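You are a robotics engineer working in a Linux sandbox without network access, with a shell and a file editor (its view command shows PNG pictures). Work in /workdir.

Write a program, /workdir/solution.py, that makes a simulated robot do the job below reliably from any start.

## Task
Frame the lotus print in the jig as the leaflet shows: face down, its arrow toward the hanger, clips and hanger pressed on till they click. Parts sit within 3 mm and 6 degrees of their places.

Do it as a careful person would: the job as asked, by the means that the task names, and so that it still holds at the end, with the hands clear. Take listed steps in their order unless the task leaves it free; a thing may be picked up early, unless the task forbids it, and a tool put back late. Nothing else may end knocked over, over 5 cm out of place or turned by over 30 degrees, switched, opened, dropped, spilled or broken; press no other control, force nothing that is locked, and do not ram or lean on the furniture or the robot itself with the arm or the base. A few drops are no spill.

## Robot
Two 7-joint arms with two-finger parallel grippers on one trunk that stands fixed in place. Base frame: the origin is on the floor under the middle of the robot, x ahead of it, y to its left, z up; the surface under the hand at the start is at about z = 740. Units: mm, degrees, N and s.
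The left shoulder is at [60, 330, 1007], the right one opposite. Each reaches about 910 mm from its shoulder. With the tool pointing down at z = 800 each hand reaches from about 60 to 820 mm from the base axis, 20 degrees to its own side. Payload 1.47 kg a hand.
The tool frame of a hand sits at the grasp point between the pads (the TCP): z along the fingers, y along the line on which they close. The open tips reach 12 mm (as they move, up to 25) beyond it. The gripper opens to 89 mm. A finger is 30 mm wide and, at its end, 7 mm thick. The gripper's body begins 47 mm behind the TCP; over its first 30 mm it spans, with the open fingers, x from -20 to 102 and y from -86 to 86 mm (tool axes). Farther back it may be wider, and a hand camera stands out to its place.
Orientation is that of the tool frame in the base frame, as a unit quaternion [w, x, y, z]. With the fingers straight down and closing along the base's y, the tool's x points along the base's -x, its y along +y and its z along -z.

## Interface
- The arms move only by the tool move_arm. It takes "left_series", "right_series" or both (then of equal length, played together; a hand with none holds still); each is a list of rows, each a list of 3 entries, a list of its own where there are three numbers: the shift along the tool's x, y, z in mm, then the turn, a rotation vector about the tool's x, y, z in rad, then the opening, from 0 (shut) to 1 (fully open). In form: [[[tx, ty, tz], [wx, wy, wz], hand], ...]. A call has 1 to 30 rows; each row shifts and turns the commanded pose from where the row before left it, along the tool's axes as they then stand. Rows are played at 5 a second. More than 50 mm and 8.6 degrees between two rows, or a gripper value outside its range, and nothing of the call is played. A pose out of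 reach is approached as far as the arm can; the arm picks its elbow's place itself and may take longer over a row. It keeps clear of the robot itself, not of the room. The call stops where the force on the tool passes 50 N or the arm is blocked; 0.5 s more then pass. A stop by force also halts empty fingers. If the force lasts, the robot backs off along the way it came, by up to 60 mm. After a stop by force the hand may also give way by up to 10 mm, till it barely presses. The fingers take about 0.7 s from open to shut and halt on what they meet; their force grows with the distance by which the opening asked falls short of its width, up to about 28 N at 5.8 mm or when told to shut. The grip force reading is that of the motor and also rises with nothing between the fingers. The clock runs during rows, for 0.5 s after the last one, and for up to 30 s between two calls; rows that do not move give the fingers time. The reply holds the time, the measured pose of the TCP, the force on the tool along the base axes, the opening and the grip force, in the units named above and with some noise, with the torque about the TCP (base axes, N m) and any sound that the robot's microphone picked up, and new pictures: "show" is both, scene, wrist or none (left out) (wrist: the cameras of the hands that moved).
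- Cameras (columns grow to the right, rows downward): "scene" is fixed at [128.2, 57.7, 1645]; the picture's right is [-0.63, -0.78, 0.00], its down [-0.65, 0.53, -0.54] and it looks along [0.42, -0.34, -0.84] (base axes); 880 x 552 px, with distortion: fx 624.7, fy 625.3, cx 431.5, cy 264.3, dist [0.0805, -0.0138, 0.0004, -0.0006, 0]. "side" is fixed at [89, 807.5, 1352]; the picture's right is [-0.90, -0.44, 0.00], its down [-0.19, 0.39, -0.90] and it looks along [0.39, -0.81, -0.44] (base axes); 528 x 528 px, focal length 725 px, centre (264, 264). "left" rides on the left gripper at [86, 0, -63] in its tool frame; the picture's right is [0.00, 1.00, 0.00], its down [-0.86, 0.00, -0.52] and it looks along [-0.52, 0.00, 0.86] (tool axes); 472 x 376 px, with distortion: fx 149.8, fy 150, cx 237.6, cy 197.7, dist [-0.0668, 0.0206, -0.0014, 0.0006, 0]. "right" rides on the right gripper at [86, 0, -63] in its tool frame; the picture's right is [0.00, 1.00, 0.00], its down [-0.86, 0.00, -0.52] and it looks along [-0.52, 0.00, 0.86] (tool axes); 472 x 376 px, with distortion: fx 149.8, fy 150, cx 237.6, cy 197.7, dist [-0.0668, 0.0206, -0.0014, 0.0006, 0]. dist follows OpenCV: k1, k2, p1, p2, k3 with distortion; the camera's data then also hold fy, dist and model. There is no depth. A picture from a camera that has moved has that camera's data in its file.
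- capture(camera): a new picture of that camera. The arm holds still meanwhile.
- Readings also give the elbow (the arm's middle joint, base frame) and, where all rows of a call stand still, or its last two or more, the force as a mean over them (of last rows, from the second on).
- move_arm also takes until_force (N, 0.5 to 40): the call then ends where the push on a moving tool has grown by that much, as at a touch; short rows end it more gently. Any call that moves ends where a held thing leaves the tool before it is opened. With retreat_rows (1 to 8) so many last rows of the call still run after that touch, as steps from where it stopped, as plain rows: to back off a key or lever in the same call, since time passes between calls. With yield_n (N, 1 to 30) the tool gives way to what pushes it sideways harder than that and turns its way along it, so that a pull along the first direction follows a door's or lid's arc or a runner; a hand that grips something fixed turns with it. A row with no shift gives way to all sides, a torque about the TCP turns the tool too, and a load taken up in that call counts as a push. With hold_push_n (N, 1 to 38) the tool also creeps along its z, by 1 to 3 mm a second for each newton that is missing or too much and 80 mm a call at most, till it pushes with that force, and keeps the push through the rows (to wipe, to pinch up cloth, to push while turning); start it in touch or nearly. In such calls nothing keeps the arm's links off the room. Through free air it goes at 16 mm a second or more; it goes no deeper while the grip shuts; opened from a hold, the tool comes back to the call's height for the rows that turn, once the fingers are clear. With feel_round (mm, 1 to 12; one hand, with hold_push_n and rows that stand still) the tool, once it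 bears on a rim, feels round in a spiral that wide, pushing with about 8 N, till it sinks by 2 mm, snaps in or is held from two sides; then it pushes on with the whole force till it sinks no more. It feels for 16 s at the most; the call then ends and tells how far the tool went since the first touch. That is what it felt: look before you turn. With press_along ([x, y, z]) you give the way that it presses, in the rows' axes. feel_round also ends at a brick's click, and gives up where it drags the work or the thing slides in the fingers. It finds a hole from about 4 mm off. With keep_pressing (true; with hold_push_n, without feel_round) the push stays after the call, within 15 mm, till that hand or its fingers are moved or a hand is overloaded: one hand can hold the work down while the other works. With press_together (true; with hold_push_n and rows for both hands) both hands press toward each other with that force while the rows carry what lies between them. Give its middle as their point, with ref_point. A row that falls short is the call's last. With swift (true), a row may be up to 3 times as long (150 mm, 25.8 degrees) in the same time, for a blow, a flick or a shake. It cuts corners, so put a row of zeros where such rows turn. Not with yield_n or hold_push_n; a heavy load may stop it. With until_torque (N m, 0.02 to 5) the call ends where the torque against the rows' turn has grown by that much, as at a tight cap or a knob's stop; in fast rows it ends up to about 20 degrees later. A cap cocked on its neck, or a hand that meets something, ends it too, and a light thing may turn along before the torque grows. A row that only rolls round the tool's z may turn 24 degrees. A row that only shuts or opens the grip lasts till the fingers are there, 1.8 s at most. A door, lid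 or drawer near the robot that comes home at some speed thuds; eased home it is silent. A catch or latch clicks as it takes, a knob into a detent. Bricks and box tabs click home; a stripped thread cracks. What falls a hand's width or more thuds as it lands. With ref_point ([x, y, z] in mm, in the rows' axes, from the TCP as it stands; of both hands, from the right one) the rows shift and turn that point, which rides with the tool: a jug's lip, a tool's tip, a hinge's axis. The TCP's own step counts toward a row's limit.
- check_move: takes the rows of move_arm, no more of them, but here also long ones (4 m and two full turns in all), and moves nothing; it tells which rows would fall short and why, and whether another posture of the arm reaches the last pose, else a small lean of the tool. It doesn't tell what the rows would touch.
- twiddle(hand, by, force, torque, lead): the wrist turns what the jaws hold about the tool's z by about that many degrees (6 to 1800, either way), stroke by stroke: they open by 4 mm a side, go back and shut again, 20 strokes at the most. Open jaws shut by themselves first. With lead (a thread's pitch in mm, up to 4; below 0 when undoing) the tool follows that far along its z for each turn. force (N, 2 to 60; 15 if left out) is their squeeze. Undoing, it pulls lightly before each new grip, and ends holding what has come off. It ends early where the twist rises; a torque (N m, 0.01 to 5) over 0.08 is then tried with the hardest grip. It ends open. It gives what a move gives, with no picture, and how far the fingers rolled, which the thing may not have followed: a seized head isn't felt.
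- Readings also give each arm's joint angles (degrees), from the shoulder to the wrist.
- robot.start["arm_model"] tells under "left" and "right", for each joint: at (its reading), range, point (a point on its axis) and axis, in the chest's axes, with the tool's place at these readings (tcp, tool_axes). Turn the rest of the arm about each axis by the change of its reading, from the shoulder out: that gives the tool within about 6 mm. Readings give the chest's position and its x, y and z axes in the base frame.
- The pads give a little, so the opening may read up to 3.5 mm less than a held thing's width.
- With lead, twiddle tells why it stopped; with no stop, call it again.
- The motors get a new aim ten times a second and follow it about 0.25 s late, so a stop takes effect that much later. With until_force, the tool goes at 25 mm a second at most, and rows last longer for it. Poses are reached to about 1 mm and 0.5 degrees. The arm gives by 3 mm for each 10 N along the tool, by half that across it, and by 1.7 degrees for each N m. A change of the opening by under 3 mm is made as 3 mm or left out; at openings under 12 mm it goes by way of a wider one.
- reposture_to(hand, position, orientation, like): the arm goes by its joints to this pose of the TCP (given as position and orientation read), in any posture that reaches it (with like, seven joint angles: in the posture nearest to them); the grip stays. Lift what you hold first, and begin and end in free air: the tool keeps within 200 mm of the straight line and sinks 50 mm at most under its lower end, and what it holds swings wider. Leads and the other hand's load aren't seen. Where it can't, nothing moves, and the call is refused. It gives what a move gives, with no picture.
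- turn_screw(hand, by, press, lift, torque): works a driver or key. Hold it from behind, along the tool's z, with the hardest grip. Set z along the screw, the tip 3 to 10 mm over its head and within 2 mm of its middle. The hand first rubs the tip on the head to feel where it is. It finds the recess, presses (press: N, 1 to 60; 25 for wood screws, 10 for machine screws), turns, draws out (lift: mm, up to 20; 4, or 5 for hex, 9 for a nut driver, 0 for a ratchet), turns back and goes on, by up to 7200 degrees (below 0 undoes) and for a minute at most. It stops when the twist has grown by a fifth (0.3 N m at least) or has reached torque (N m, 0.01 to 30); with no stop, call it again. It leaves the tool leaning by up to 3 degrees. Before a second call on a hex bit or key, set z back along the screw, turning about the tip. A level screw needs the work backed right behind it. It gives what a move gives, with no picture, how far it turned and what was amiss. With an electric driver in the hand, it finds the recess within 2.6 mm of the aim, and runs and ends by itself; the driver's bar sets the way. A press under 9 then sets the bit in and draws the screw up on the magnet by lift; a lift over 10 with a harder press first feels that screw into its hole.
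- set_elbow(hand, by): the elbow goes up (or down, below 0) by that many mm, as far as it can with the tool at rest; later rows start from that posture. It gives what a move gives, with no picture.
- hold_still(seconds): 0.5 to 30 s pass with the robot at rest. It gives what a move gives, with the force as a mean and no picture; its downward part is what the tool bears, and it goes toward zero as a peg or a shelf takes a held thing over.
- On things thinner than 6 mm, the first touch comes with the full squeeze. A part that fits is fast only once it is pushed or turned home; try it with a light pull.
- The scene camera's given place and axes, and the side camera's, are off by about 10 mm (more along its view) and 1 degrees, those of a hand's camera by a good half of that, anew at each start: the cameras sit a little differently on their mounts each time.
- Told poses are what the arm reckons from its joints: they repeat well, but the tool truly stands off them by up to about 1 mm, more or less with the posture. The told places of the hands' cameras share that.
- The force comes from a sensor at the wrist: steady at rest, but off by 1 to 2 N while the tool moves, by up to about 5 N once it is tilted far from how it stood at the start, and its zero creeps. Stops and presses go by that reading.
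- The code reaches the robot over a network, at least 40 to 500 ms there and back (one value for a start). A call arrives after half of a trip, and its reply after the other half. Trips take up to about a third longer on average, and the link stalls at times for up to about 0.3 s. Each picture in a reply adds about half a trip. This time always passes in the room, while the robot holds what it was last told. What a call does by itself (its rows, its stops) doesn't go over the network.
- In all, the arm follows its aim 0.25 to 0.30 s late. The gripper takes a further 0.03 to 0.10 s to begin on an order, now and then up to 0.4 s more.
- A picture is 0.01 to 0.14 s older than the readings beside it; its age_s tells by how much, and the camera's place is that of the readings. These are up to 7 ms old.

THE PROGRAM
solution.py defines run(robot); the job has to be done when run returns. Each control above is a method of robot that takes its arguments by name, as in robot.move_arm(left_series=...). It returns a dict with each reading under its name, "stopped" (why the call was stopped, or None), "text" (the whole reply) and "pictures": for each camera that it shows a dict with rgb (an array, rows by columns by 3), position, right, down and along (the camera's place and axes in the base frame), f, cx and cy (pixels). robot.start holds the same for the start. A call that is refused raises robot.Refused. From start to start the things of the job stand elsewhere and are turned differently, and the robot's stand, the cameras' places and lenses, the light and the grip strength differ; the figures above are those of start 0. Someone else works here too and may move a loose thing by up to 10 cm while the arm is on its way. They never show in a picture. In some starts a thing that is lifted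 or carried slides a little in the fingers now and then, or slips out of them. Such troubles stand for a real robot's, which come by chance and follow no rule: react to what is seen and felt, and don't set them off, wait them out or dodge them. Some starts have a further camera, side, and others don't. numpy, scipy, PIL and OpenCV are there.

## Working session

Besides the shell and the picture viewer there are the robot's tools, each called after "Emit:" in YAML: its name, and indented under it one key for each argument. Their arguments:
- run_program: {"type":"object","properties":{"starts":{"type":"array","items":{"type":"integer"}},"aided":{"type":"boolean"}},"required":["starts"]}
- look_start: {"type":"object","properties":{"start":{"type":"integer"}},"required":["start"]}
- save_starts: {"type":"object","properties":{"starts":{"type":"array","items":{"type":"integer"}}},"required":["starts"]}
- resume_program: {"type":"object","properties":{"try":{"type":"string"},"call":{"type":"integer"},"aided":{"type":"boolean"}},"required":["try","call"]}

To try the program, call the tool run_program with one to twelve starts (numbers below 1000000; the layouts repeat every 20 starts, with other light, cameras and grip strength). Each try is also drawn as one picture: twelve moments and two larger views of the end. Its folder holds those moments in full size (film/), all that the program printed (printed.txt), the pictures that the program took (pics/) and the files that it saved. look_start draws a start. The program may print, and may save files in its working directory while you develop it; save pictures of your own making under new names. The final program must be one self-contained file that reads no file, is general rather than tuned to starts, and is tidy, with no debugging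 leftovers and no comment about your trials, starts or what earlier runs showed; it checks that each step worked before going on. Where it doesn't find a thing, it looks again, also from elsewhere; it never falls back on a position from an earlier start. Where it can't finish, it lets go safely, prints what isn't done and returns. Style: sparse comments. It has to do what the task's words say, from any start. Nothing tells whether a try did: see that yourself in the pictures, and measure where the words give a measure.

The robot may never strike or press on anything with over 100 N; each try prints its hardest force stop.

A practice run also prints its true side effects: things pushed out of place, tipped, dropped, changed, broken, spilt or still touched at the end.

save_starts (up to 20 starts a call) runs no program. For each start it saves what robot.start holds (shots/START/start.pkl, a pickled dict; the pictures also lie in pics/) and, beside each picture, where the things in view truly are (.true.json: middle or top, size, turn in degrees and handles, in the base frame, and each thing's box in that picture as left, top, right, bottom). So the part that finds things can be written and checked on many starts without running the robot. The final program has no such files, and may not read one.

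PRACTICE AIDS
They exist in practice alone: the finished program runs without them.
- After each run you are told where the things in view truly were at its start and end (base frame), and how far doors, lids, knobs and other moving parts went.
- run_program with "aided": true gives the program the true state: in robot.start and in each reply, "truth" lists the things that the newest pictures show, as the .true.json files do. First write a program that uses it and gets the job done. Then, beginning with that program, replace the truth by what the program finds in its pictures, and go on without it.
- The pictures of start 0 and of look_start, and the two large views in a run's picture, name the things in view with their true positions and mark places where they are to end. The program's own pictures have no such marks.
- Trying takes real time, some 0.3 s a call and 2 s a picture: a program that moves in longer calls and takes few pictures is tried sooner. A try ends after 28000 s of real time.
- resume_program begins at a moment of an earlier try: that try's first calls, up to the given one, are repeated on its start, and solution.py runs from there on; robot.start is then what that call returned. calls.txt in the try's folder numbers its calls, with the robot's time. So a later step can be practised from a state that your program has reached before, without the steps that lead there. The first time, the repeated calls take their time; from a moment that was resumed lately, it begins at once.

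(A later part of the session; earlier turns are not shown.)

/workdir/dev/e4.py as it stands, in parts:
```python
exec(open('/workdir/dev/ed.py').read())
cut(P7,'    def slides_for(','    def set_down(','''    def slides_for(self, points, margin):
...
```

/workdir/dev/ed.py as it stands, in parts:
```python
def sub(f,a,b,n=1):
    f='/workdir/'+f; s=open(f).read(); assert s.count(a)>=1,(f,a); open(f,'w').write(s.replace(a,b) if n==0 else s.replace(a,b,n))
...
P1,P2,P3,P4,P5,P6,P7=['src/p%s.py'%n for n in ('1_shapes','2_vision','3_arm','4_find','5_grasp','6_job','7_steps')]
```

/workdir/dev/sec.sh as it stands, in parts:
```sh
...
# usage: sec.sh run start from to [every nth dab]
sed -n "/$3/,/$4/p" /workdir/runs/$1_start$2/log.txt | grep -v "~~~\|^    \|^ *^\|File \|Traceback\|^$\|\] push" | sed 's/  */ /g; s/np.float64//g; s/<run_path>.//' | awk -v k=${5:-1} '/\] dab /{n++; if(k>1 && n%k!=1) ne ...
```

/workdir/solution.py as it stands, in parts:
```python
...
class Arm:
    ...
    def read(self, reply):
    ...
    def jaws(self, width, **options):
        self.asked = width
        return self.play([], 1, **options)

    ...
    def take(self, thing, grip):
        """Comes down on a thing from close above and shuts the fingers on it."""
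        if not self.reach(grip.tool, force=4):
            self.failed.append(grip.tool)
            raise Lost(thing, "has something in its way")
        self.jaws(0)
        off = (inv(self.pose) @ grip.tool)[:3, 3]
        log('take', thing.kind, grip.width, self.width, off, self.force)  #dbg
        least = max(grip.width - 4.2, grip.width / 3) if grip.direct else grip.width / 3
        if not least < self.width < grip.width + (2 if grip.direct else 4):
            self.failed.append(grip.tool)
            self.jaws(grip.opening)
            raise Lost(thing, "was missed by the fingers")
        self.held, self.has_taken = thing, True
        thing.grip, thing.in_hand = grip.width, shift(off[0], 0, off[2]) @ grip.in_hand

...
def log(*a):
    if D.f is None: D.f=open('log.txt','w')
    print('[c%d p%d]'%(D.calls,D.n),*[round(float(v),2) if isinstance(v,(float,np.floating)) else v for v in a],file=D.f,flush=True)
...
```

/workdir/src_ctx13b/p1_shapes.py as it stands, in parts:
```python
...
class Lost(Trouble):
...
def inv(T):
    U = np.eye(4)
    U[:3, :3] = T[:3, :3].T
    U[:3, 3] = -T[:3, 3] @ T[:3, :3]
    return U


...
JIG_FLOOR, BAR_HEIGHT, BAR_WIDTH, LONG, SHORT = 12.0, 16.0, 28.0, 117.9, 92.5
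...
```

```bash
cd /workdir && for f in runs/0[12][0-9]_*/log.txt runs/030_*/log.txt; do grep -B2 "take clip 30.7" $f | grep "pinch clip\|take clip" | sed 's/np.float64//g' | paste - - | awk -v f=$(echo $f | cut -d/ -f2) '{$1="";$2="";$3="";$4=""; print f,$0}' | sed 's/\[c[0-9]* p[0-9]*\] take clip//' | cut -c1-190; done; grep -n "^CLIP\|^HANGER\|^KEY" -A3 src/p1_shapes.py | head -30
```

```text
018_start26     (493.7 -318.5 748.6 y178.9 t91.1) ((30.7), (38.7), False) -91.0 [-11.44 0. 0. ] [ 3. 8.35 23.85]  30.7 29.1 [-0.15 -0.87 0.85] [-1.1 -0.2 2.3]
020_start66     (494.1 -318.9 748.4 y179.1 t89.9) ((30.7), (35.7), False) -91.0 [-9.61 -0. 0. ] [-0. 8.35 23.72]  30.7 30.4 [ 0.25 -0.34 -0.32] [-0.6 0.8 -0.4]
020_start67     (437.7 23.0 753.1 y38.9 t90.1) ((30.7), (38.7), False) 129.0 [-5.15 0. -0. ] [-3. 8.35 22.25]  30.7 30.8 [0.4 0.12 0.58] [ 0.1 0.8 -0.4]
020_start70     (407.5 37.4 753.0 y38.4 t90.5) ((30.7), (38.7), False) 128.0 [ 5.45 -0. -0. ] [-3. 8.35 20.78]  30.7 30.8 [-0.13 0.29 -0.58] [-0.1 0.1 0.2]
021_start72     (395.5 -358.0 746.7 y-2.3 t90.3) ((30.7), (38.7), False) -93.0 [ -3.17 -23.98 0. ] [18.49 -8.35 21.15]  30.7 16.3 [0.73 0.77 4.83] [-9.5 1.9 16.6]
021_start72     (495.5 -312.9 774.8 y98.6 t90.1) ((30.7), (38.7), False) -171.0 [-5.78 0. -0. ] [-3. 8.35 22.25]  30.7 30.8 [-0.03 0.03 0.44] [-0.8 0.5 0.5]
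021_start73     (543.0 -357.9 751.2 y-10.3 t89.9) ((30.7), (38.7), False) -99.0 [ 7.69 -23.86 0. ] [14.48 -8.35 19.61]  30.7 30.8 [-1.34 0.81 -0.06] [0. 0.2 0.1]
022_start72     (393.4 -366.4 746.8 y18.9 t89.6) ((30.7), (35.7), False) -70.0 [ 6.72 -11.95 -0. ] [14.86 -8.35 22.4 ]  30.7 31.3 [ 0.41 0.03 -0.9 ] [-1.4 0. 0.4]
022_start86     (493.3 -318.9 748.1 y180.0 t91.1) ((30.7), (38.7), False) -90.0 [-11.08 -0. -0. ] [ 3. 8.35 23.85]  30.7 30.7 [-0.1 0.03 -1.37] [0.5 0.1 0.4]
022_start87     (440.0 26.4 753.2 y41.6 t89.7) ((30.7), (38.7), False) 132.0 [-5.53 0. 0. ] [-3. 8.35 22.2 ]  30.7 31.2 [ 0.93 -0.49 0.52] [-0.4 0.3 -0.7]
026_start92     (393.9 -365.9 748.6 y19.7 t90.4) ((30.7), (35.7), False) -70.0 [10.68 -0. 0. ] [15. -8.35 23.77]  30.7 30.4 [ 0.77 -0.62 0.26] [0.7 0. 1.2]
026_start93     (546.3 -357.6 746.9 y-4.8 t89.4) ((30.7), (38.7), False) -95.0 [-15.2 -0. 0. ] [15. -8.35 23.66]  30.7 0.0 [-1.21 -2.96 5.82] [-0.8 -0.8 1.9]
027_start93     (541.9 -358.2 746.9 y-10.9 t180.0) ((30.7), (35.7), False) 79.0 [-0. 12. -0.] [-14.25 8.35 25.02]  30.7 30.8 [-0.07 0.72 -0.81] [-0.2 -0.8 1.3]
030_start112     (427.2 -365.3 747.2 y21.9 t90.0) ((30.7), (35.7), False) -68.0 [ 0.19 -24. -0. ] [18.48 -8.35 21.12]  30.7 0.0 [ 1.85 0.18 -0.65] [-0.1 -2.6 0.8]
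030_start112     (591.2 -358.6 747.2 y7.7 t89.9) ((30.7), (38.7), False) -83.0 [ -3.64 -23.97 -0. ] [18.48 -8.35 21.1 ]  30.7 0.0 [ 1.57 -3.1 6.97] [ 0. -0.1 2.4]
030_start112     (609.4 -359.0 747.2 y1.7 t89.7) ((30.7), (38.7), False) -89.0 [ -3.46 -11.99 -0. ] [14.86 -8.35 22.41]  30.7 0.0 [ 1.03 -1.9 7.61] [-4.5 0.3 10.6]
030_start112     (646.5 -360.5 747.1 y-2.3 t89.9) ((30.7), (35.7), False) -92.0 [-6.62 0. -0. ] [12. -8.35 22.22]  30.7 0.0 [-1.53 -3.92 7.12] [0.1 0.7 5.5]
030_start113     (541.1 -355.2 749.4 y-14.5 t124.4) ((30.7), (35.7), False) -103.0 [ 13.64 -11.77 0. ] [14.5 -8.35 25.96]  30.7 10.8 [0.11 2.02 7.25] [-3.7 1.9 15.1]
030_start116     (423.7 -467.1 746.5 y-114.8 t90.2) ((30.7), (38.7), False) 155.0 [ 4.78 0. -0. ] [ 3. -8.35 22.25]  30.7 30.8 [-0.33 -0.38 -0.62] [ 0.4 -1.1 0.9]
030_start116     (530.4 -8.2 752.4 y-108.7 t90.0) ((30.7), (38.7), False) -19.0 [-5.46 -0. -0. ] [-3. 8.35 22.23]  30.7 30.8 [-0.46 -0.53 -0.5 ] [ 0.4 -0.7 0.1]
030_start116     (670.1 -373.6 746.5 y176.7 t89.9) ((30.7), (38.7), False) -92.0 [-4.69 23.95 0. ] [-7.51 8.35 25.99]  30.7 30.8 [-0.93 -0.44 -0.23] [0.6 0. 1. ]
```

```bash
cd /workdir && ls runs/030_start137 | head -20; grep -v "File \|\^\|~\|^    \|^$\|Traceback" runs/030_start137/log.txt | grep -i "key\|corner\|twist" | cut -c1-200 | head -70; sed -n 334,474p src/p7_steps.py
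```

```text
calls.txt
ckpt
film
film.png
log.txt
moves.txt
pics
printed.txt
solution.py
views
[c24 p18] part key (552.3 -435.5 754.0 y136.6 t0.0) 852 1.0 1.13 0.67
[c24 p18] part key (532.2 -399.8 754.0 y-5.6 t0.0) 918 1.0 1.12 0.89
[c24 p18] part key (599.6 -527.0 754.0 y67.5 t0.0) 966 1.0 1.02 1.29
[c24 p18] part key (589.2 -354.2 754.0 y161.3 t0.0) 651 1.0 1.12 0.89
[c64 p30] CKPT near right key 64
[c66 p32] part key (552.0 -435.5 754.0 y136.9 t0.0) 793 1.0 1.04 0.27
[c66 p32] pinch key (552.0 -435.5 754.0 y136.9 t0.0) (18, 26, True) 47.0 [  0. -12.  -0.] [ 0.    0.   27.72]
[c68 p33] last look key 0.91 369.89
[c70 p33] take key 18 18.0 [0.71 0.08 0.89] [-0.4  0.1  0.4]
[c73 p34] in hand key [-2.55  0.11 -0.   -0.   -0.    0.12] [0.88]
[c73 p34] seat key 0 26 [ 0.38 -2.06 -0.  ] 0.0
[c75 p34] dab key [-0.  0.] [-0.38  0.29  6.16] [-0.6  0.2 -0.1] [0.03, -0.02, 0.0]
[c75 p34] entered key 1 [-0.38  0.29  6.16] 11.6 1.46 (np.float64(-134.70430854104762), array([  0.02, -12.  ,   0.  ]))
[c79 p34] height near right key -0.0
[c80 p34] CKPT near left key 80
[c83 p36] part key (532.0 -399.5 755.5 y-3.9 t9.8) 1522 1.0 0.98 0.52
[c83 p36] pinch key (532.0 -399.5 755.5 y-3.9 t9.8) (18, 26, False) -94.0 [ 0.74  0.   -0.  ] [ 6.   -0.   23.16]
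[c85 p37] last look key 1.17 400.45
[c87 p37] take key 18 18.0 [ 0.11 -0.23 -0.81] [ 0.  -0.1 -0.3]
[c91 p37] set down key 0.0 0.53 0.66 [0.1 0.3 0.5]
[c95 p39] part key (558.8 26.8 752.5 y130.6 t3.3) 1174 1.0 0.98 1.1
[c95 p39] pinch key (558.8 26.8 752.5 y130.6 t3.3) (18, 26, True) -139.0 [-3.13  0.    0.  ] [-0.    0.   25.21]
[c96 p40] last look key 1.31 368.0
[c98 p40] take key 18 18.4 [-0.12 -0.68 -0.56] [-0.1  0.4  0.2]
[c100 p41] in hand key [-0.92 -0.01  0.    0.   -0.   -0.09] [0.94]
[c100 p41] seat key 0 26 [-1.3   0.57 -0.  ] -0.08
[c102 p41] dab key [-0.1  0.1] [-0.34  0.52  6.59] [0.3 0.5 0.3] [-0.1, -0.02, -0.01]
[c102 p41] entered key 1 [-0.34  0.52  6.59] 11.6 0.95 (np.float64(135.0086181778374), array([ 0.  ,  1.11, -0.  ]))
[c106 p41] height near left key -0.1
[c107 p41] CKPT far right key 107
[c109 p43] part key (589.4 -354.2 754.0 y161.2 t0.0) 717 1.0 1.02 2.17
[c109 p43] pinch key (589.4 -354.2 754.0 y161.2 t0.0) (18, 26, False) -109.0 [  0. -24.   0.] [-9.    0.   28.52]
[c112 p44] last look key 1.06 338.77
[c114 p44] take key 18 18.0 [0.3  0.55 0.34] [ 0.1 -0.3  0. ]
[c118 p44] set down key -20.0 4.0 -0.19 [0.3 0.2 1.7]
[c122 p46] part key (560.3 26.4 751.9 y28.9 t0.0) 1208 1.0 0.91 1.47
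[c122 p46] pinch key (560.3 26.4 751.9 y28.9 t0.0) (18, 26, True) -61.0 [0. 0. 0.] [-0.  -0.  25.1]
[c124 p47] last look key 1.34 368.44
[c126 p47] take key 18 18.0 [ 0.24 -0.11 -0.24] [-0.3  0.1  0.3]
[c128 p48] in hand key [-1.33 -0.07  0.   -0.   -0.    0.03] [0.94]
[c128 p48] seat key 0 26 [-1.51  1.62 -0.  ] 0.04
[c130 p48] dab key [-0.2  0.2] [0.67 0.9  6.48] [0.  0.  0.5] [-0.02, -0.05, 0.0]
[c130 p48] entered key 1 [0.67 0.9  6.48] 11.6 0.99 (np.float64(135.2566034196396), array([0., 0., 0.]))
[c135 p48] height far right key 0.18
[c136 p48] CKPT far left key 136
[c139 p50] part key (599.1 -527.2 754.0 y68.7 t0.0) 799 1.0 0.98 1.58
[c158 p54] part key (599.0 -527.5 754.0 y68.3 t0.0) 1321 1.0 0.97 1.15
[c158 p54] pinch key (599.0 -527.5 754.0 y68.3 t0.0) (12, 20, True) 68.0 [ 0. -0. -0.] [-0.    0.   25.02]
[c160 p55] last look key 0.93 338.77
[c162 p55] take key 12 12.0 [ 0.3  -0.07  0.1 ] [-0.8  0.2  0.4]
[c164 p56] in hand key [-2.75  0.02 -0.    0.   -0.   -0.02] [0.92]
[c164 p56] seat key 0 26 [-1.5  -0.98  0.  ] -0.07
[c166 p56] dab key [-0.   0.3] [-0.47  0.49  6.32] [ 0.2 -0.1  0.8] [-0.02, -0.11, 0.01]
[c166 p56] entered key 1 [-0.47  0.49  6.32] 11.6 1.0 (np.float64(135.08240571297966), array([0., 0., 0.]))
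[c170 p56] height far left key 0.18
[c198 p60] sheet corner pane [ 1.03 -0.25  1.19] [-0.3  0.8  2.5] [0.21, 0.11, 0.02]
[c224 p63] sheet corner mount [ 0.62 -0.6   0.29] [0.1 0.5 2.1] [0.12, 0.09, -0.01]
[c252 p67] sheet corner print [-0.47  0.19 -0.14] [-0.1  0.8  2.6] [0.11, 0.12, -0.01]
[c278 p70] sheet corner backing [-0.01  0.01  0.41] [0.1 0.7 1.9] [0.09, 0.13, -0.03]
    def aim_part(self, seat):
        """Shows the camera the held part over its seat; gives that seat, as seen, and the tool pose that has the part in it."""
        arm, part = self.arm, self.arm.held
        key = part.kind == "key"
        mark = shift(z=6 if key else -7)
        for first in 0, 2:
            poses = self.seat_poses(part, part.in_hand, seat, self.relief())
            if not poses:
                break
            around = apply(self.jig @ seat @ mark, 1.2 * POCKET.corners if key else np.c_[disc(0, 0, 5.5, 8), np.full(8, 3)])
            for back, height in ((0, 26), (7, 26), (7, 33), (14, 33), (20, 40))[first:]:
                T = shift(*height * Z - back * unit(poses[0][:3, 0] * (1, 1, 0))) @ poses[0]
                if in_sight(apply(T, MOUNT[:3, 3]), around, [(part.body, T @ part.in_hand)]):
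                    break
            view = arm.travel(T, self.relief(), look=True)
            if not self.sight_held(view, [1.5, 0.4, 0.01, 0.01, 0.01, 0.3], spacing=1.5):
                break
            if key:
                found = find_pocket(view, self.jig @ seat @ mark, self.things())
            else:
                found = find_pin(view, apply(self.jig @ seat, mark[:3, 3]), [(part.body, part.T)])
                found = None if found is None else flat(*found, yaw_of(self.jig @ seat))
            if found is not None:
                log('seat', part.kind, back, height, (inv(self.jig @ seat) @ found @ inv(mark))[:3, 3], yaw_of(inv(self.jig @ seat) @ found))  #dbg
                goals = [found @ inv(mark) @ turn(Z * flip) @ inv(part.in_hand) for flip in (0, 180)]
                return inv(self.jig) @ found @ inv(mark), min(goals, key=lambda T: np.linalg.norm(rotvec_of(inv(arm.pose) @ T)))
            self.find_jig()
        return None, None

    def feel_in(self, goal):
        """Dabs the held part down round a tool pose till it sinks into its pocket or onto its pin; tells whether it did."""
        arm, part = self.arm, self.arm.held
        key = part.kind == "key"
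        rim, inside = (11.6, 9.0) if key else (4.5, -1.0)
        sight = apply(goal, MOUNT[:3, 3]) - apply(goal, part.in_hand[:3, 3])
        level, slant = flat(*goal[:3, 3], bearing(sight)), np.hypot(*sight[:2]) / sight[2]
        arm.move(shift(z=rim + 9) @ goal, 10, 2)
        arm.zero = arm.force  #dbg
        top, dabs = rim, []
        for _ in range(20):
            # What is lower in the hand than it was taken to be is also farther from the camera.
            slid = np.array([0.85 * slant * (top - rim), 0])
            bottom = max(top - 2.3, inside)
            spot = likeliest_spot(np.mean(self.offsets[key], 0) + slid, dabs, bottom)
            T = shift(*level[:3, :2] @ spot) @ goal
            arm.touch(shift(z=top + 2.5) @ T, shift(z=top - rim - 1) @ T, force=4.5, step=1.2)
            dabs.append(apply(inv(level), arm.pose[:3, 3]))
            log('dab', part.kind, spot, dabs[-1], arm.force - arm.zero, arm.reply['right_moment'])  #dbg
            if dabs[-1][2] > rim + 5.5:
                break
            if dabs[-1][2] < bottom:
                self.offsets[key].append(dabs[-1][:2] - slid)
                log('entered', part.kind, len(dabs), dabs[-1], top, slant, yaw_and_lean(goal))  #dbg
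                return True
            top = max(dab[2] for dab in dabs[-4:])
            arm.rise(top + 3 - dabs[-1][2], settle=0)
        return False

    def sight_part(self, part, seat):
        """Measures a part that should be in its seat, from two sides; gives its pose in the seat's axes, or None."""
        along = yaw_of(self.jig @ seat)
        views = [self.see(apply(self.jig @ seat, part_middle(part.kind)), yaw, 105, 25, 10)
                 for yaw in sorted((along + 45 + 90 * np.arange(4)) % 360, key=lambda yaw: abs(yaw - 180))[:2]]
        fits = [fit_pose(views, [part.body], self.jig @ seat @ turn(Z * yaw), [1.5, 1.5, 0.5, 0.3, 0.3, 6], self.scene(part), spacing=1.5) for yaw in (0, 4, -4, 9, -9, 18, -18)]
        T, share, _ = max(fits, key=lambda item: outline_contrast(views, part.body, item[0], self.scene(part)))
        log('seated', part.kind, (inv(self.jig @ seat) @ T)[:3, 3], rotvec_of(inv(self.jig @ seat) @ T), share, _, np.array([yaw_of(inv(self.jig @ seat) @ f[0]) for f in fits]))  #dbg
        return inv(self.jig @ seat) @ T if share > 0.45 else None

    def twist(self, part, seat, angle):
        """Turns a clip or the hanger on its pin."""
        arm = self.arm
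        yaw = min(yaw_of(self.jig @ seat) + 180 * np.arange(2), key=lambda yaw: strain(hand(apply(self.jig, seat[:3, 3]), yaw)) + abs(wrap(yaw - 180)) / 900)
        T = hand(apply(self.jig @ seat, (0, 0, tip_reach(14) - 2)), yaw)
        arm.travel(shift(z=22) @ T, self.relief(), 26)
        arm.reach(T)
        arm.jaws(0)
        arm.play(line(arm.pose, arm.pose @ turn(Z * -angle), degrees=3), 1)
        log('twisted', angle, arm.width, arm.force, arm.reply['right_moment'])  #dbg
        arm.jaws(26)
        arm.rise(25, 12, settle=0)

    def square_corner(self, seat):
        """Pushes two bars out against the jig's blocks, so that the halves of their key's pocket meet."""
        signs, relief = np.r_[np.sign(seat[:2, 3]), 0], self.relief()
        point = signs * (REBATE_X, REBATE_Y, 0) + Z * (BAR_HEIGHT - 7 + tip_reach(0))
        for yaw in sorted((bearing(signs) + 90 * np.arange(4)) % 360, key=lambda yaw: abs(yaw - 180)):
            start, end = (self.jig @ hand(point - back * unit(signs), yaw) for back in (29, 19.5))
            if strain(start) < 0.9 and relief.hand_gap(start, 0, 2) > 1:
                return self.shove(start, end)

    def start_part(self, kind, seat):
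        """Gets a part into its pocket or onto its pin and lets it go; gives the part and its seat as seen."""
        arm = self.arm
        part = arm.held or self.fetch(kind, seat)
        for _ in range(2):
            seen, goal = self.aim_part(seat)
            if goal is not None and self.feel_in(goal):
                arm.release(7)
                arm.rise(25, 10, settle=0)
                part.T = self.jig @ seen
                return part, seen
        self.set_down()
        if self.missing(kind):
            self.look_round(apply(self.jig, seat[:3, 3]), kind)
        if kind == "key":
            self.square_corner(seat)
        raise Trouble(f"the {kind} does not find its place")

    def align(self, part, seat):
        """Turns a clip or the hanger on its pin till it points the right way; once pressed on, it turns no more."""
        for limit in 2, 2.5, 3, 4:
            T = self.sight_part(part, seat)
            if T is None or np.linalg.norm(T[:3, 3] - Z) > 3:
                raise Lost(part, "is not on its pin")
            if abs(yaw_of(T)) < limit:
                return
            self.twist(part, seat, -yaw_of(T))
        raise Lost(part, "does not turn on its pin")

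    def seat_part(self, name):
        arm, (kind, seat) = self.arm, PART_SEATS[name]
        arm.clicked, seen = False, seat
        part = self.lying_at(kind, seat)
        if part is None:
            part, seen = self.start_part(kind, seat)
        if kind != "key" and not arm.clicked:
            self.align(part, seen)
        height = self.feel_height(apply(seen, (0, 0, HALF_HEIGHT[kind])), above=14)
        log('height', name, height)  #dbg
        if height < 3.5 if kind != "key" else height > 1:
            before = arm.pose[2, 3]
            arm.push(20 if kind == "key" else 34)
            height += arm.pose[2, 3] - before
        arm.rise(25, 12, settle=0)
        if height > 1.8 and not arm.clicked or height < -4:
            raise Lost(part, "has not gone home")
        self.loose.remove(part)
        self.seated[name] = part, seen
        if kind != "key" and not arm.clicked:
            self.doubts.append(f"the {name} has not clicked")
```

```bash
cd /workdir && cat > /tmp/e1.py <<'EOF'
exec(open('/workdir/dev/ed.py').read())
sub(P3, """        self.jaws(0)
        off = (inv(self.pose) @ grip.tool)[:3, 3]
        log('take', thing.kind, grip.width, self.width, off, self.force)  #dbg
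        least = max(grip.width - 4.2, grip.width / 3) if grip.direct else grip.width / 3
        if not least < self.width < grip.width + (2 if grip.direct else 4):
            self.failed.append(grip.tool)
            self.jaws(grip.opening)
            raise Lost(thing, "was missed by the fingers")
        self.held, self.has_taken = thing, True
""", """        # In a wide pinch the fingers stop short at first, lest they ride up on the thing if they miss it.
        wide = grip.width > BAR_WIDTH
        self.jaws(grip.width - 7 if wide else 0)
        off = (inv(self.pose) @ grip.tool)[:3, 3]
        log('take', thing.kind, grip.width, self.width, off, self.force)  #dbg
        least = max(grip.width - 4.2, grip.width / 3) if grip.direct or wide else grip.width / 3
        if not least < self.width < grip.width + (2 if grip.direct else 4):
            self.failed.append(grip.tool)
            self.jaws(grip.opening)
            raise Lost(thing, "was missed by the fingers")
        self.held, self.has_taken, self.asked = thing, True, 0
""")
EOF
python3 /tmp/e1.py; grep -n "BAR_WIDTH *[=,]" src/p1_shapes.py | head -2; cat build.py; python3 build.py final; wc solution.py
cat > dev/lint.py <<'EOF'
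import ast, collections, sys
src = open('/workdir/solution.py').read(); tree = ast.parse(src)
loads = collections.Counter(); attrs = collections.Counter(); astores = collections.Counter()
for n in ast.walk(tree):
    if isinstance(n, ast.Name) and isinstance(n.ctx, ast.Load): loads[n.id] += 1
    if isinstance(n, ast.Attribute):
        (attrs if isinstance(n.ctx, ast.Load) else astores)[n.attr] += 1
for n in tree.body:
    if isinstance(n, (ast.Import, ast.ImportFrom)):
        for a in n.names:
            nm = (a.asname or a.name).split('.')[0]
            if not loads[nm]: print('unused import', nm)
    if isinstance(n, (ast.FunctionDef, ast.ClassDef)) and not loads[n.name] and n.name != 'run': print('unused def', n.name)
    if isinstance(n, ast.Assign):
        for t in n.targets:
            for m in ast.walk(t):
                if isinstance(m, ast.Name) and not loads[m.id]: print('unused const', m.id)
    if isinstance(n, ast.ClassDef):
        for f in n.body:
            if isinstance(f, ast.FunctionDef) and not attrs[f.name] and not f.name.startswith('__'): print('unused method', n.name, f.name)
for a in astores:
    if not attrs[a]: print('unused attr', a)
for f in ast.walk(tree):
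    if isinstance(f, ast.FunctionDef):
        ld = {m.id for m in ast.walk(f) if isinstance(m, ast.Name) and isinstance(m.ctx, ast.Load)}
        st = {m.id for m in ast.walk(f) if isinstance(m, ast.Name) and isinstance(m.ctx, ast.Store)}
        args = {a.arg for a in f.args.args + f.args.kwonlyargs}
        for v in (st | args) - ld - {'_', 'self'}: print('unused local', f.name, f.lineno, v)
        for g in f.body:
            if isinstance(g, ast.FunctionDef) and g.name not in ld: print('unused inner', f.name, g.name)
import builtins
defined = {m.id for m in ast.walk(tree) if isinstance(m, ast.Name) and isinstance(m.ctx, ast.Store)} | {m.name for m in ast.walk(tree) if isinstance(m, (ast.FunctionDef, ast.ClassDef))} | {m.arg for m in ast.walk(tree) if isinstance(m, ast.arg)} | {(a.asname or a.name).split('.')[0] for m in ast.walk(tree) if isinstance(m, (ast.Import, ast.ImportFrom)) for a in m.names} | {m.name for m in ast.walk(tree) if isinstance(m, ast.ExceptHandler)} | set(dir(builtins))
print('undefined', set(loads) - defined)
print('long lines', sum(len(l) > 160 for l in src.splitlines()), max(map(len, src.splitlines())))
# keyword parameters never passed
kws = {k.arg for m in ast.walk(tree) if isinstance(m, ast.Call) for k in m.keywords}
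calls = collections.defaultdict(list)
for m in ast.walk(tree):
    if isinstance(m, ast.Call):
        nm = m.func.id if isinstance(m.func, ast.Name) else m.func.attr if isinstance(m.func, ast.Attribute) else None
        calls[nm].append(99 if any(isinstance(a, ast.Starred) for a in m.args) else len(m.args))
for f in ast.walk(tree):
    if isinstance(f, ast.FunctionDef) and f.args.defaults and f.name != '__init__':
        names = [a.arg for a in f.args.args if a.arg != 'self']
        for i, nm in enumerate(names):
            if i >= len(names) - len(f.args.defaults) and nm not in kws and max(calls[f.name], default=0) <= i: print('default never overridden', f.name, nm)
EOF
python3 dev/lint.py
```

```text
173:JIG_FLOOR, BAR_HEIGHT, BAR_WIDTH, LONG, SHORT = 12.0, 16.0, 28.0, 117.9, 92.5
181:    w, along, inward = BAR_WIDTH, unit([-1, 1]), unit([-1, -1])
import sys,glob,re
mode=sys.argv[1] if len(sys.argv)>1 else 'dev'
src=''.join(open(f).read() for f in sorted(glob.glob('/workdir/src/p*.py')))
if mode=='final':
    src=''.join(l for l in src.splitlines(True) if not l.rstrip().endswith('#dbg')).rstrip()+'\n'
else:
    src+='\n'+open('/workdir/dev/dbg.py').read()
    for f in sys.argv[2:]: src+='\n'+open(f).read()
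compile(src,'solution.py','exec'); open('/workdir/solution.py','w').write(src); print(mode,len(src.splitlines()),'lines')
final 2395 lines
  2395  16895 128228 solution.py
unused local is_bar 828 light
unused local twist 2069 part
unused local lower_sheet 2177 found
undefined set()
long lines 5 177
default never overridden hand roll
default never overridden shows_arrow scene
default never overridden edge_push width
default never overridden outline creases
```

```bash
cd /workdir && cat src/p1_shapes.py
```

```text
"""Frames a print in a jig with the right arm and its hand camera."""
import collections
import functools
import itertools

import cv2
import numpy as np
from scipy.ndimage import gaussian_filter1d
from scipy.optimize import linprog
from scipy.spatial.transform import Rotation

X, Y, Z = np.eye(3)
DOWN = np.diag([-1.0, 1.0, -1.0, 1.0])
SHOULDER = np.array([60.0, -330.0, 1007.0])
TABLE = 740.0
WIDE = 88.8


class Trouble(Exception):
    pass


class Lost(Trouble):
    def __init__(self, thing, how="is not where it was"):
        super().__init__(f"the {thing.kind} {how}")
        self.thing = thing


# Poses are 4 x 4 matrices; angles are in degrees.

def unit(v):
    return np.asarray(v, float) / np.linalg.norm(v)


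def shift(x=0.0, y=0.0, z=0.0):
    T = np.eye(4)
    T[:3, 3] = x, y, z
    return T


def turn(rotvec):
    T = np.eye(4)
    T[:3, :3] = cv2.Rodrigues(np.radians(np.asarray(rotvec, float)))[0]
    return T


def rotvec_of(T):
    return np.degrees(Rotation.from_matrix(T[:3, :3]).as_rotvec())


def inv(T):
    U = np.eye(4)
    U[:3, :3] = T[:3, :3].T
    U[:3, 3] = -T[:3, 3] @ T[:3, :3]
    return U


def apply(T, points):
    return np.asarray(points, float) @ T[:3, :3].T + T[:3, 3]


def flat(x, y, z, yaw=0.0):
    return shift(x, y, z) @ turn(Z * yaw)


def nudge(T, x):
    return T @ shift(*x[:3]) @ turn(x[3:6])


def wrap(angle, period=360.0):
    return (angle + period / 2) % period - period / 2


def bearing(v):
    return np.degrees(np.arctan2(v[1], v[0]))


def yaw_of(T):
    return bearing(T[:, 0])


def tilt_of(T):
    return np.degrees(np.arccos(np.clip(T[2, 2], -1, 1)))


def apart(a, b):
    return np.linalg.norm(np.asarray(a)[:2] - np.asarray(b)[:2])


def hand(point, yaw, pitch=0.0, roll=0.0):
    """Tool pointing down. At yaw 180 the camera is on the far side; a positive pitch raises it."""
    return flat(*point, yaw) @ DOWN @ turn(Y * pitch) @ turn(X * roll)


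def rect(x0, x1, y0, y1):
    return [(x0, y0), (x1, y0), (x1, y1), (x0, y1)]


def disc(x, y, radius, corners=20):
    a = np.arange(corners) * 2 * np.pi / corners
    return np.c_[x + radius * np.cos(a), y + radius * np.sin(a)]


def prism(polygon, low, high, along=2):
    ends = np.concatenate([np.c_[polygon, np.full(len(polygon), float(h))] for h in (low, high)])
    return ends[:, ([2, 0, 1], [0, 2, 1], [0, 1, 2])[along]]


def box(x0, x1, y0, y1, z0, z1):
    return prism(rect(x0, x1, y0, y1), z0, z1)


class Body:
    """A union of convex prisms. Its tint, if any, lets the edge search ignore its own shading."""

    def __init__(self, prisms, tint=None):
        self.prisms, self.tint = prisms, tint
        self.corners = np.concatenate(prisms)
        edges, sides, normals, offsets, self.starts = [], [], [], [], []
        first = 0
        for V in prisms:
            n = len(V) // 2
            i = np.arange(n)
            j = (i + 1) % n
            cap = np.cross(V[1] - V[0], V[2] - V[1])
            N = np.r_[np.cross(V[j] - V[i], V[i + n] - V[i]), [cap, cap]]
            on = np.r_[V[:n], V[[0, n]]]
            N *= (np.sign(((on - V.mean(0)) * N).sum(1)) / np.linalg.norm(N, axis=1))[:, None]
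            self.starts.append(len(normals))
            edges += list(first + np.r_[np.c_[i, j], np.c_[i + n, j + n], np.c_[j, j + n]])
            sides += list(len(normals) + np.r_[np.c_[i, i * 0 + n], np.c_[i, i * 0 + n + 1], np.c_[i, j]])
            normals += list(N)
            offsets += list((N * on).sum(1))
            first += 2 * n
        self.edges, self.sides, self.normals, self.offsets = map(np.array, (edges, sides, normals, offsets))

    def depth(self, T, rays):
        """Distance along each ray from the origin to the body at pose T; inf where it misses."""
        slope = rays @ T[:3, :3] @ self.normals.T
        with np.errstate(divide="ignore", invalid="ignore"):
            t = (self.offsets - self.normals @ inv(T)[:3, 3]) / slope
        enter = np.maximum.reduceat(np.where(slope < 0, t, -np.inf), self.starts, 1)
        leave = np.minimum.reduceat(np.where(slope >= 0, t, np.inf), self.starts, 1)
        return np.where((enter < leave) & (leave > 0), enter, np.inf).min(1)

    def distance(self, T, points):
        """Lower bound of each point's distance from the body at pose T; negative inside."""
        heights = apply(inv(T), points) @ self.normals.T - self.offsets
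        return np.maximum.reduceat(heights, self.starts, -1).min(-1)


def tip_reach(width):
    return np.sqrt(55 ** 2 - (width / 2 - 9) ** 2) - 29.9


def both_sides(prisms):
    return [V * (1, side, 1) for V in prisms for side in (1, -1)]


def pads(width):
    y, z = width / 2 + 0.2, tip_reach(width) - 2.4
    face = [(-15, z - 42), (15.8, z - 42), (15.8, z - 2.4), (14.4, z), (-13.6, z), (-15, z - 2.4)]
    return Body(both_sides([prism(face, y, y + 6.7, 1), box(-6.8, 7.6, y + 5, y + 13.7, z - 42, z - 10.4)]))


def knuckles(width):
    y, z = width / 2, tip_reach(width)
    links = [(y, z - 41), (y + 18, z - 39), (y + 36, z - 58), (y + 36, z - 70), (48, -95), (10, -80)]
    return Body(both_sides([prism(links, -18, 18, 0)]) + [box(-21, 21, -46, 46, -80, -46)])


# The jig's origin is on its floor, a bar's under the middle of its outer face, with y inward.
JIG_FLOOR, BAR_HEIGHT, BAR_WIDTH, LONG, SHORT = 12.0, 16.0, 28.0, 117.9, 92.5
JIG_BASE = Body([box(-136.9, 136.9, -111.5, 111.5, -JIG_FLOOR, 0)])
JIG_BLOCKS = Body(both_sides([V * (end, 1, 1) for end in (1, -1) for V in (
    prism([(93.5, 0), (108.5, 0), (108.5, 8), (96, 8), (93.5, 5.5)], 78.9, 133.9, 0),
    prism([(118.9, 0), (133.9, 0), (133.9, 8), (121.4, 8), (118.9, 5.5)], 53.5, 93.51, 1))]))


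def bar_body(half):
    w, along, inward = BAR_WIDTH, unit([-1, 1]), unit([-1, -1])
    pocket = np.array([half - 14, 14])
    a, d = pocket - 4.1 * along, pocket + 4.1 * along
    b, c = pocket - 6.8 * along + 9.5 * inward, pocket + 6.8 * along + 9.5 * inward
    top = [[(half, 0), a, b, (b[0], 0)], [(b[0], 0), b, c, (c[0], w), (0, w), (0, 0)], [c, d, (half - w, w)]]
    lip = prism([(-half, 0), (half, 0), (half - 34, 34), (34 - half, 34)], 0, 4)
    return Body([lip] + [prism(p, 4, BAR_HEIGHT) * (end, 1, 1) for p in top for end in (1, -1)], (150, 100, 65))


BARS = {LONG: bar_body(LONG), SHORT: bar_body(SHORT)}
PIN = Body([prism(disc(0, 0, 2, 12), 0, 5)])
PINS = {"long bar": (-45, 45), "pinned short bar": (0,)}
PIN_INSET, BOARD_HEIGHT = 18.0, 6.0

# The rack's origin is on its plate, a sheet's in the middle of the edge that it stands on.
PLATE_HEIGHT, SHEET_X, SHEET_HALF, SHEET_HEIGHT = 8.0, 60.3, 88.9, 127.0
SLOTS = {"mount": 90.0, "backing": 30.0, "pane": -30.0, "print": -90.0}
THICK = {"mount": 2.0, "backing": 4.0, "pane": 3.0, "print": 2.0}
PLATE = Body([box(-159, 159, -124, 124, -PLATE_HEIGHT, 0)])
RAILS = Body([box(SHEET_X - 70, SHEET_X + 70, y + side * (THICK[name] / 2 + 1), y + side * (THICK[name] / 2 + 9), 0, 21)
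              for name, y in SLOTS.items() for side in (1, -1)])
SHEETS = {name: Body([box(-SHEET_HALF, SHEET_HALF, -t / 2, t / 2, 0, SHEET_HEIGHT)]) for name, t in THICK.items()}
SHEETS["mount"] = Body([box(x0, x1, -1, 1, z0, z1) for x0, x1, z0, z1 in (
    (-88.9, 88.9, 0, 18), (-88.9, 88.9, 109, 127), (-88.9, -70.9, 0, 127), (70.9, 88.9, 0, 127))])


def lying(name):
    """A sheet's pose, face down, in axes that have their origin under its middle."""
    return shift(0, -SHEET_HEIGHT / 2, THICK[name] / 2) @ turn(X * -90)


# A sheet's face is toward its y. The frames on its edges have z outward.
SHEET_MIDDLE = shift(z=SHEET_HEIGHT / 2)
SHEET_FLIPS = [SHEET_MIDDLE @ turn(axis * 180) @ inv(SHEET_MIDDLE) for axis in (0 * X, X, Y, Z)]
SHEET_EDGES = [(SHEET_MIDDLE @ turn(Y * 90 * k) @ shift(z=reach), half)
               for k, (reach, half) in enumerate([(SHEET_HEIGHT / 2, SHEET_HALF), (SHEET_HALF, SHEET_HEIGHT / 2)] * 2)]

# A small part's origin is in its middle or that of its hub; x runs along the key, tab or ring.
RING = [prism([disc(20, 0, r, 8)[k] for r, k in ((9.6, i - 1), (9.6, i), (5, i), (5, i - 1))], -7, -5) for i in range(8)]
PARTS = {
    "key": Body([prism([(0, -3.4), (9 * end, -6), (9 * end, 6), (0, 3.4)], -6, 6) for end in (1, -1)], (160, 50, 50)),
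    "clip": Body([prism(disc(0, 0, 7, 16), -7, 7), box(0, 23.7, -4.3, 4.3, -7, -4.5)]),
    "hanger": Body([prism(disc(0, 0, 7, 16), -7, 7), box(0, 14, -5, 5, -7, -5)] + RING, (150, 110, 30)),
}
HALF_HEIGHT = {"key": 6.0, "clip": 7.0, "hanger": 7.0}
COUNTS = {"key": 4, "hanger": 1, "clip": 4}
POCKET = Body([prism([(0, -4.1), (9.8 * end, -6.8), (9.8 * end, 6.8), (0, 4.1)], -0.1, 0) for end in (1, -1)])
```

```bash
cd /workdir && cat src/p2_vision.py
```

```text
MOUNT = shift(86.1, 0, -63.6) @ turn(Y * -31.13) @ turn(Z * 90)


class View:
    """A picture of the hand camera. `lens` holds its told and its true mount, and its colour gain."""

    def __init__(self, picture, reading, width, lens):
        self.told = shift(*picture["position"])
        u, _, vt = np.linalg.svd(np.array([picture["right"], picture["down"], picture["along"]], float).T)
        self.told[:3, :3] = u @ vt
        self.reading, self.width, self.lens, self.rgb = reading, width, lens, picture["rgb"]
        self.K = np.array([[picture["f"], 0, picture["cx"]], [0, picture.get("fy", picture["f"]), picture["cy"]], [0, 0, 1]])
        self.dist = np.array(picture.get("dist", np.zeros(5)), float)
        self.pads, self.knuckles = pads(width), knuckles(width)

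    @property
    def tool(self):
        return self.told @ inv(self.lens["told"])

    @property
    def camera(self):
        return self.tool @ self.lens["mount"]

    @property
    def image(self):
        return self.rgb.astype(np.float32) * self.lens["gain"]

    def seen(self, T):
        return inv(self.camera) @ T

    def gripper(self):
        T = inv(self.lens["mount"])
        return [(self.pads, T), (self.knuckles, T)]

    def pixels(self, local):
        z = np.maximum(local[..., 2], 1e-3)
        x, y = np.clip(local[..., 0] / z, -3, 3), np.clip(local[..., 1] / z, -3, 3)
        r2 = x * x + y * y
        k1, k2, p1, p2, k3 = self.dist
        g = 1 + r2 * (k1 + r2 * (k2 + r2 * k3))
        u = x * g + 2 * p1 * x * y + p2 * (r2 + 2 * x * x)
        v = y * g + 2 * p2 * x * y + p1 * (r2 + 2 * y * y)
        return np.stack([u * self.K[0, 0] + self.K[0, 2], v * self.K[1, 1] + self.K[1, 2]], -1)

    def project(self, points):
        return self.pixels(apply(inv(self.camera), points))

    def rays(self, uv):
        ideal = cv2.undistortPointsIter(np.asarray(uv, float).reshape(-1, 1, 2), self.K, self.dist, None, None, (1, 12, 0))
        rays = np.c_[ideal[:, 0], np.ones(len(ideal))]
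        return rays / np.linalg.norm(rays, axis=1, keepdims=True)

    def inside(self, uv, margin=4):
        h, w = self.rgb.shape[:2]
        return (uv[..., 0] > margin) & (uv[..., 0] < w - 1 - margin) & (uv[..., 1] > margin) & (uv[..., 1] < h - 1 - margin)

    def shows(self, point, scene):
        local = apply(inv(self.camera), point)
        solids = self.gripper() + [(body, self.seen(T)) for body, T in scene]
        return local[2] > 10 and self.inside(self.pixels(local), 10) and all(
            body.depth(T, unit(local)[None])[0] > np.linalg.norm(local) - 6 for body, T in solids)

    def blind(self, margin=4):
        """The pixels that the gripper may cover."""
        mask = np.zeros(self.rgb.shape[:2], np.uint8)
        for body, T in self.gripper():
            for V in body.prisms:
                cv2.fillConvexPoly(mask, cv2.convexHull(self.pixels(apply(T, V)).round().astype(np.int32)), 1)
        return cv2.dilate(mask, np.ones((2 * margin + 1,) * 2)) > 0

    def sample(self, layer, points, scene=()):
        """Values of a picture layer at a grid of base points; nan where these are out of sight."""
        local = apply(inv(self.camera), points)
        uv = self.pixels(local).astype(np.float32)
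        layer = np.where(self.blind().reshape(layer.shape[:2] + (1,) * (layer.ndim - 2)), np.nan, layer)
        values = cv2.remap(layer.astype(np.float32), uv[..., 0], uv[..., 1], cv2.INTER_LINEAR)
        shown = self.inside(uv, 1) & (local[..., 2] > 10)
        reach = np.linalg.norm(local, axis=-1)
        for body, T in scene:
            if shown.any():
                shown[shown] = body.depth(self.seen(T), local[shown] / reach[shown, None]) > reach[shown]
        values[~shown] = np.nan
        return values

    def outline(self, body, T, others, spacing, creases=False):
        """Visible silhouette points of a body at camera-frame pose T, with pixels and outward normals."""
        facing = (body.normals @ inv(T)[:3, 3] > body.offsets)[body.sides]
        edges = body.edges[facing.any(1) if creases else facing[:, 0] != facing[:, 1]]
        corners = apply(T, body.corners)
        edges = edges[(corners[edges, 2] > 5).all(1)]
        a, b = corners[edges[:, 0]], corners[edges[:, 1]]
        lengths = np.linalg.norm(b - a, axis=1) * self.K[0, 0] / np.linalg.norm(a + b, axis=1) * 2
        ends = np.r_[0, np.cumsum(lengths)]
        at = np.arange(spacing / 2, ends[-1], spacing)
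        k = np.searchsorted(ends, at) - 1
        points = a[k] + (b - a)[k] * ((at - ends[k]) / lengths[k])[:, None]
        uv = self.pixels(points)
        tangent = self.pixels(points + (b - a)[k] * 1e-3) - uv
        keep = self.inside(uv) & (np.linalg.norm(tangent, axis=1) > 1e-9)
        points, uv, tangent = points[keep], uv[keep], tangent[keep]
        if not len(points):
            return points, uv, tangent
        normals = tangent[:, ::-1] * (1, -1) / np.linalg.norm(tangent, axis=1, keepdims=True)
        reach = np.linalg.norm(points, axis=1)
        if creases:
            keep = body.depth(T, points / reach[:, None]) > reach - 0.7
        else:
            ahead, behind = (np.isfinite(body.depth(T, self.rays(uv + s * normals))) for s in (0.5, -0.5))
            normals[ahead] *= -1
            keep = ahead != behind
        points, uv, normals, reach = points[keep], uv[keep], normals[keep], reach[keep]
        keep = np.ones(len(points), bool)
        for s in (2, -2) if len(points) else ():
            rays = self.rays(uv + s * normals)
            for other, U in others:
                keep &= other.depth(U, rays) > reach - 1.5
        return apply(inv(T), points[keep]), uv[keep], normals[keep]


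def in_sight(eye, points, scene):
    """Whether no body of a scene hides any of the points from an eye."""
    reach = np.linalg.norm(points - eye, axis=1)
    return all((body.depth(shift(*-eye) @ T, (points - eye) / reach[:, None]) > reach - 8).all() for body, T in scene)


def find_edges(image, uv, normals, radius, tint=None):
    """Offset along each normal to the strongest nearby edge, and that edge's strength."""
    steps = np.arange(-radius - 2, radius + 2.01, 0.25)
    profile = 0
    for side in (-0.8, 0, 0.8):
        at = (uv + side * normals[:, ::-1] * (-1, 1))[:, None] + normals[:, None] * steps[:, None]
        profile += cv2.remap(image, *at.astype(np.float32).transpose(2, 0, 1), cv2.INTER_CUBIC, borderMode=cv2.BORDER_REPLICATE) / 3
    if tint is not None:
        profile = 2 * (profile - 0.9 * (profile @ unit(tint))[..., None] * unit(tint))
    slope = 4 * np.linalg.norm(gaussian_filter1d(profile, 2.0, axis=1, order=1), axis=2)
    peaks = np.where((slope >= np.roll(slope, 1, 1)) & (slope > np.roll(slope, -1, 1)) & (abs(steps) <= radius), slope, 0)
    i, k = np.arange(len(uv)), (peaks * np.exp(-0.5 * (steps / radius) ** 2)).argmax(1).clip(1, len(steps) - 2)
    before, at, after = slope[i, k - 1], slope[i, k], slope[i, k + 1]
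    return steps[k] + 0.125 * (before - after) / np.minimum(before - 2 * at + after, -1e-6), peaks[i, k]


def fit(views, model, sigma, scene=(), radii=(3, 2, 1.5, 1.2), spacing=2.5, start=None, passive=0, tinted=True):
    """Moves parameters x, from zero, till the bodies model(x, view) (camera frame) lie on the pictures' edges.

    Returns x and, for each body, the share of its outline that lies on an edge and the number of points tried.
    A model that holds the gripper itself ends with passive bodies, which only hide others.
    """
    sigma = np.asarray(sigma, float)
    x = np.zeros(len(sigma)) if start is None else np.array(start, float)
    images = [view.image for view in views]
    for radius in radii:
        matches, tried = [], 0
        for view, image in zip(views, images):
            bodies = model(x, view)
            fixed = [(body, view.seen(T)) for body, T in scene] + ([] if passive else view.gripper())
            counts = np.zeros(len(bodies))
            for i, (body, T) in enumerate(bodies[:len(bodies) - passive]):
                points, uv, normals = view.outline(body, T, bodies[:i] + bodies[i + 1:] + fixed, spacing)
                counts[i] = len(points)
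                if len(points):
                    offset, strength = find_edges(image, uv, normals, radius, body.tint if tinted else None)
                    ok = strength > 3
                    matches.append((view, i, points[ok], (uv + offset[:, None] * normals)[ok], normals[ok]))
            tried = tried + counts
        if not matches:
            return x, np.zeros(len(tried)), tried

        def misfit(x):
            placed = {id(view): model(x, view) for view in views}
            return np.concatenate([((view.pixels(apply(placed[id(view)][i][1], points)) - uv) * normals).sum(1)
                                   for view, i, points, uv, normals in matches])

        r = misfit(x)
        J = np.array([(misfit(x + d) - r) / 0.01 for d in np.eye(len(x)) * 0.01]).T
        step = np.zeros(len(x))
        for scale in (radius, radius / 2) + (max(0.3, radius / 5),) * 6:
            weight = 1 / (1 + ((r + J @ step) / scale) ** 2) / 0.5 ** 2
            step = -np.linalg.solve(J.T * weight @ J + np.diag(sigma ** -2), J.T * weight @ r + x / sigma ** 2)
        x = x + step
    owner = np.concatenate([np.full(len(m[2]), m[1]) for m in matches])
    return x, np.bincount(owner, abs(r + J @ step) < 0.7, len(tried)) / np.maximum(tried, 1), tried


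def fit_pose(views, bodies, T, sigma, scene=(), **options):
    """Refines the common base pose T of some bodies; sigma is the prior spread in their own axes."""
    x, share, tried = fit(views, lambda x, view: [(body, view.seen(nudge(T, x))) for body in bodies], sigma, scene, **options)
    return nudge(T, x), share @ tried / max(tried.sum(), 1), tried.sum()


def outline_contrast(views, body, T, scene):
    """The mean step in colour across a body's outline."""
    steps = [0.0]
    for view in views:
        _, uv, normals = view.outline(body, view.seen(T), [(other, view.seen(U)) for other, U in scene] + view.gripper(), 1.0)
        if len(uv):
            inner, outer = (cv2.remap(view.image, *(uv + side * normals).astype(np.float32).T[:, None], cv2.INTER_LINEAR)[0] for side in (-1, 1))
            steps += list(np.linalg.norm(inner - outer, axis=1))
    return np.mean(steps)


def chroma(image):
    """Log ratios red to green and green to blue, and the log brightness."""
    r, g, b = np.log(cv2.GaussianBlur(image, (0, 0), 0.6) + 6).transpose(2, 0, 1)
    return r - g, g - b, (r + g + b) / 3


def grid(frame, x_range, y_range, step):
    x, y = np.meshgrid(np.arange(*x_range, step), np.arange(*y_range, step), indexing="ij")
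    return apply(frame, np.stack([x, y, 0 * x], -1))


def pooled(layers, unseen=0.0):
    layers = np.array(layers)
    count = np.isfinite(layers).sum(0)
    return np.where(count > 0, np.nansum(layers, 0) / np.maximum(count, 1), unseen).astype(np.float32)


def match_outline(layer, points, polygon, yaws, rim=8.0, hole=None):
    """Best flat pose, for each yaw, of a polygon on a top-view layer (1 on the thing, 0 off it), best first. A hole doesn't count."""
    step = np.linalg.norm(points[1, 0] - points[0, 0])
    reach = int((np.linalg.norm(polygon, axis=1).max() + rim) / step) + 2

    def filled(polygon, yaw):
        corners = apply(turn(Z * yaw), np.c_[polygon, np.zeros(len(polygon))])[:, 1::-1] / step + reach
        return cv2.fillPoly(np.zeros((2 * reach + 1,) * 2, np.float32), [(corners * 16).astype(np.int32)], 1, shift=4)

    found = []
    for yaw in yaws:
        shape = filled(polygon, yaw)
        around = cv2.dilate(shape, cv2.getStructuringElement(cv2.MORPH_ELLIPSE, (2 * int(rim / step) + 1,) * 2)) - shape
        if hole is not None:
            shape *= 1 - filled(hole, yaw)
        score = cv2.filter2D(layer, -1, shape / shape.sum() - 0.5 * around / around.sum(), borderType=cv2.BORDER_CONSTANT)
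        at = np.unravel_index(score.argmax(), score.shape)
        found.append((float(score[at]), flat(*points[at], yaw)))
    return sorted(found, key=lambda item: -item[0])
```

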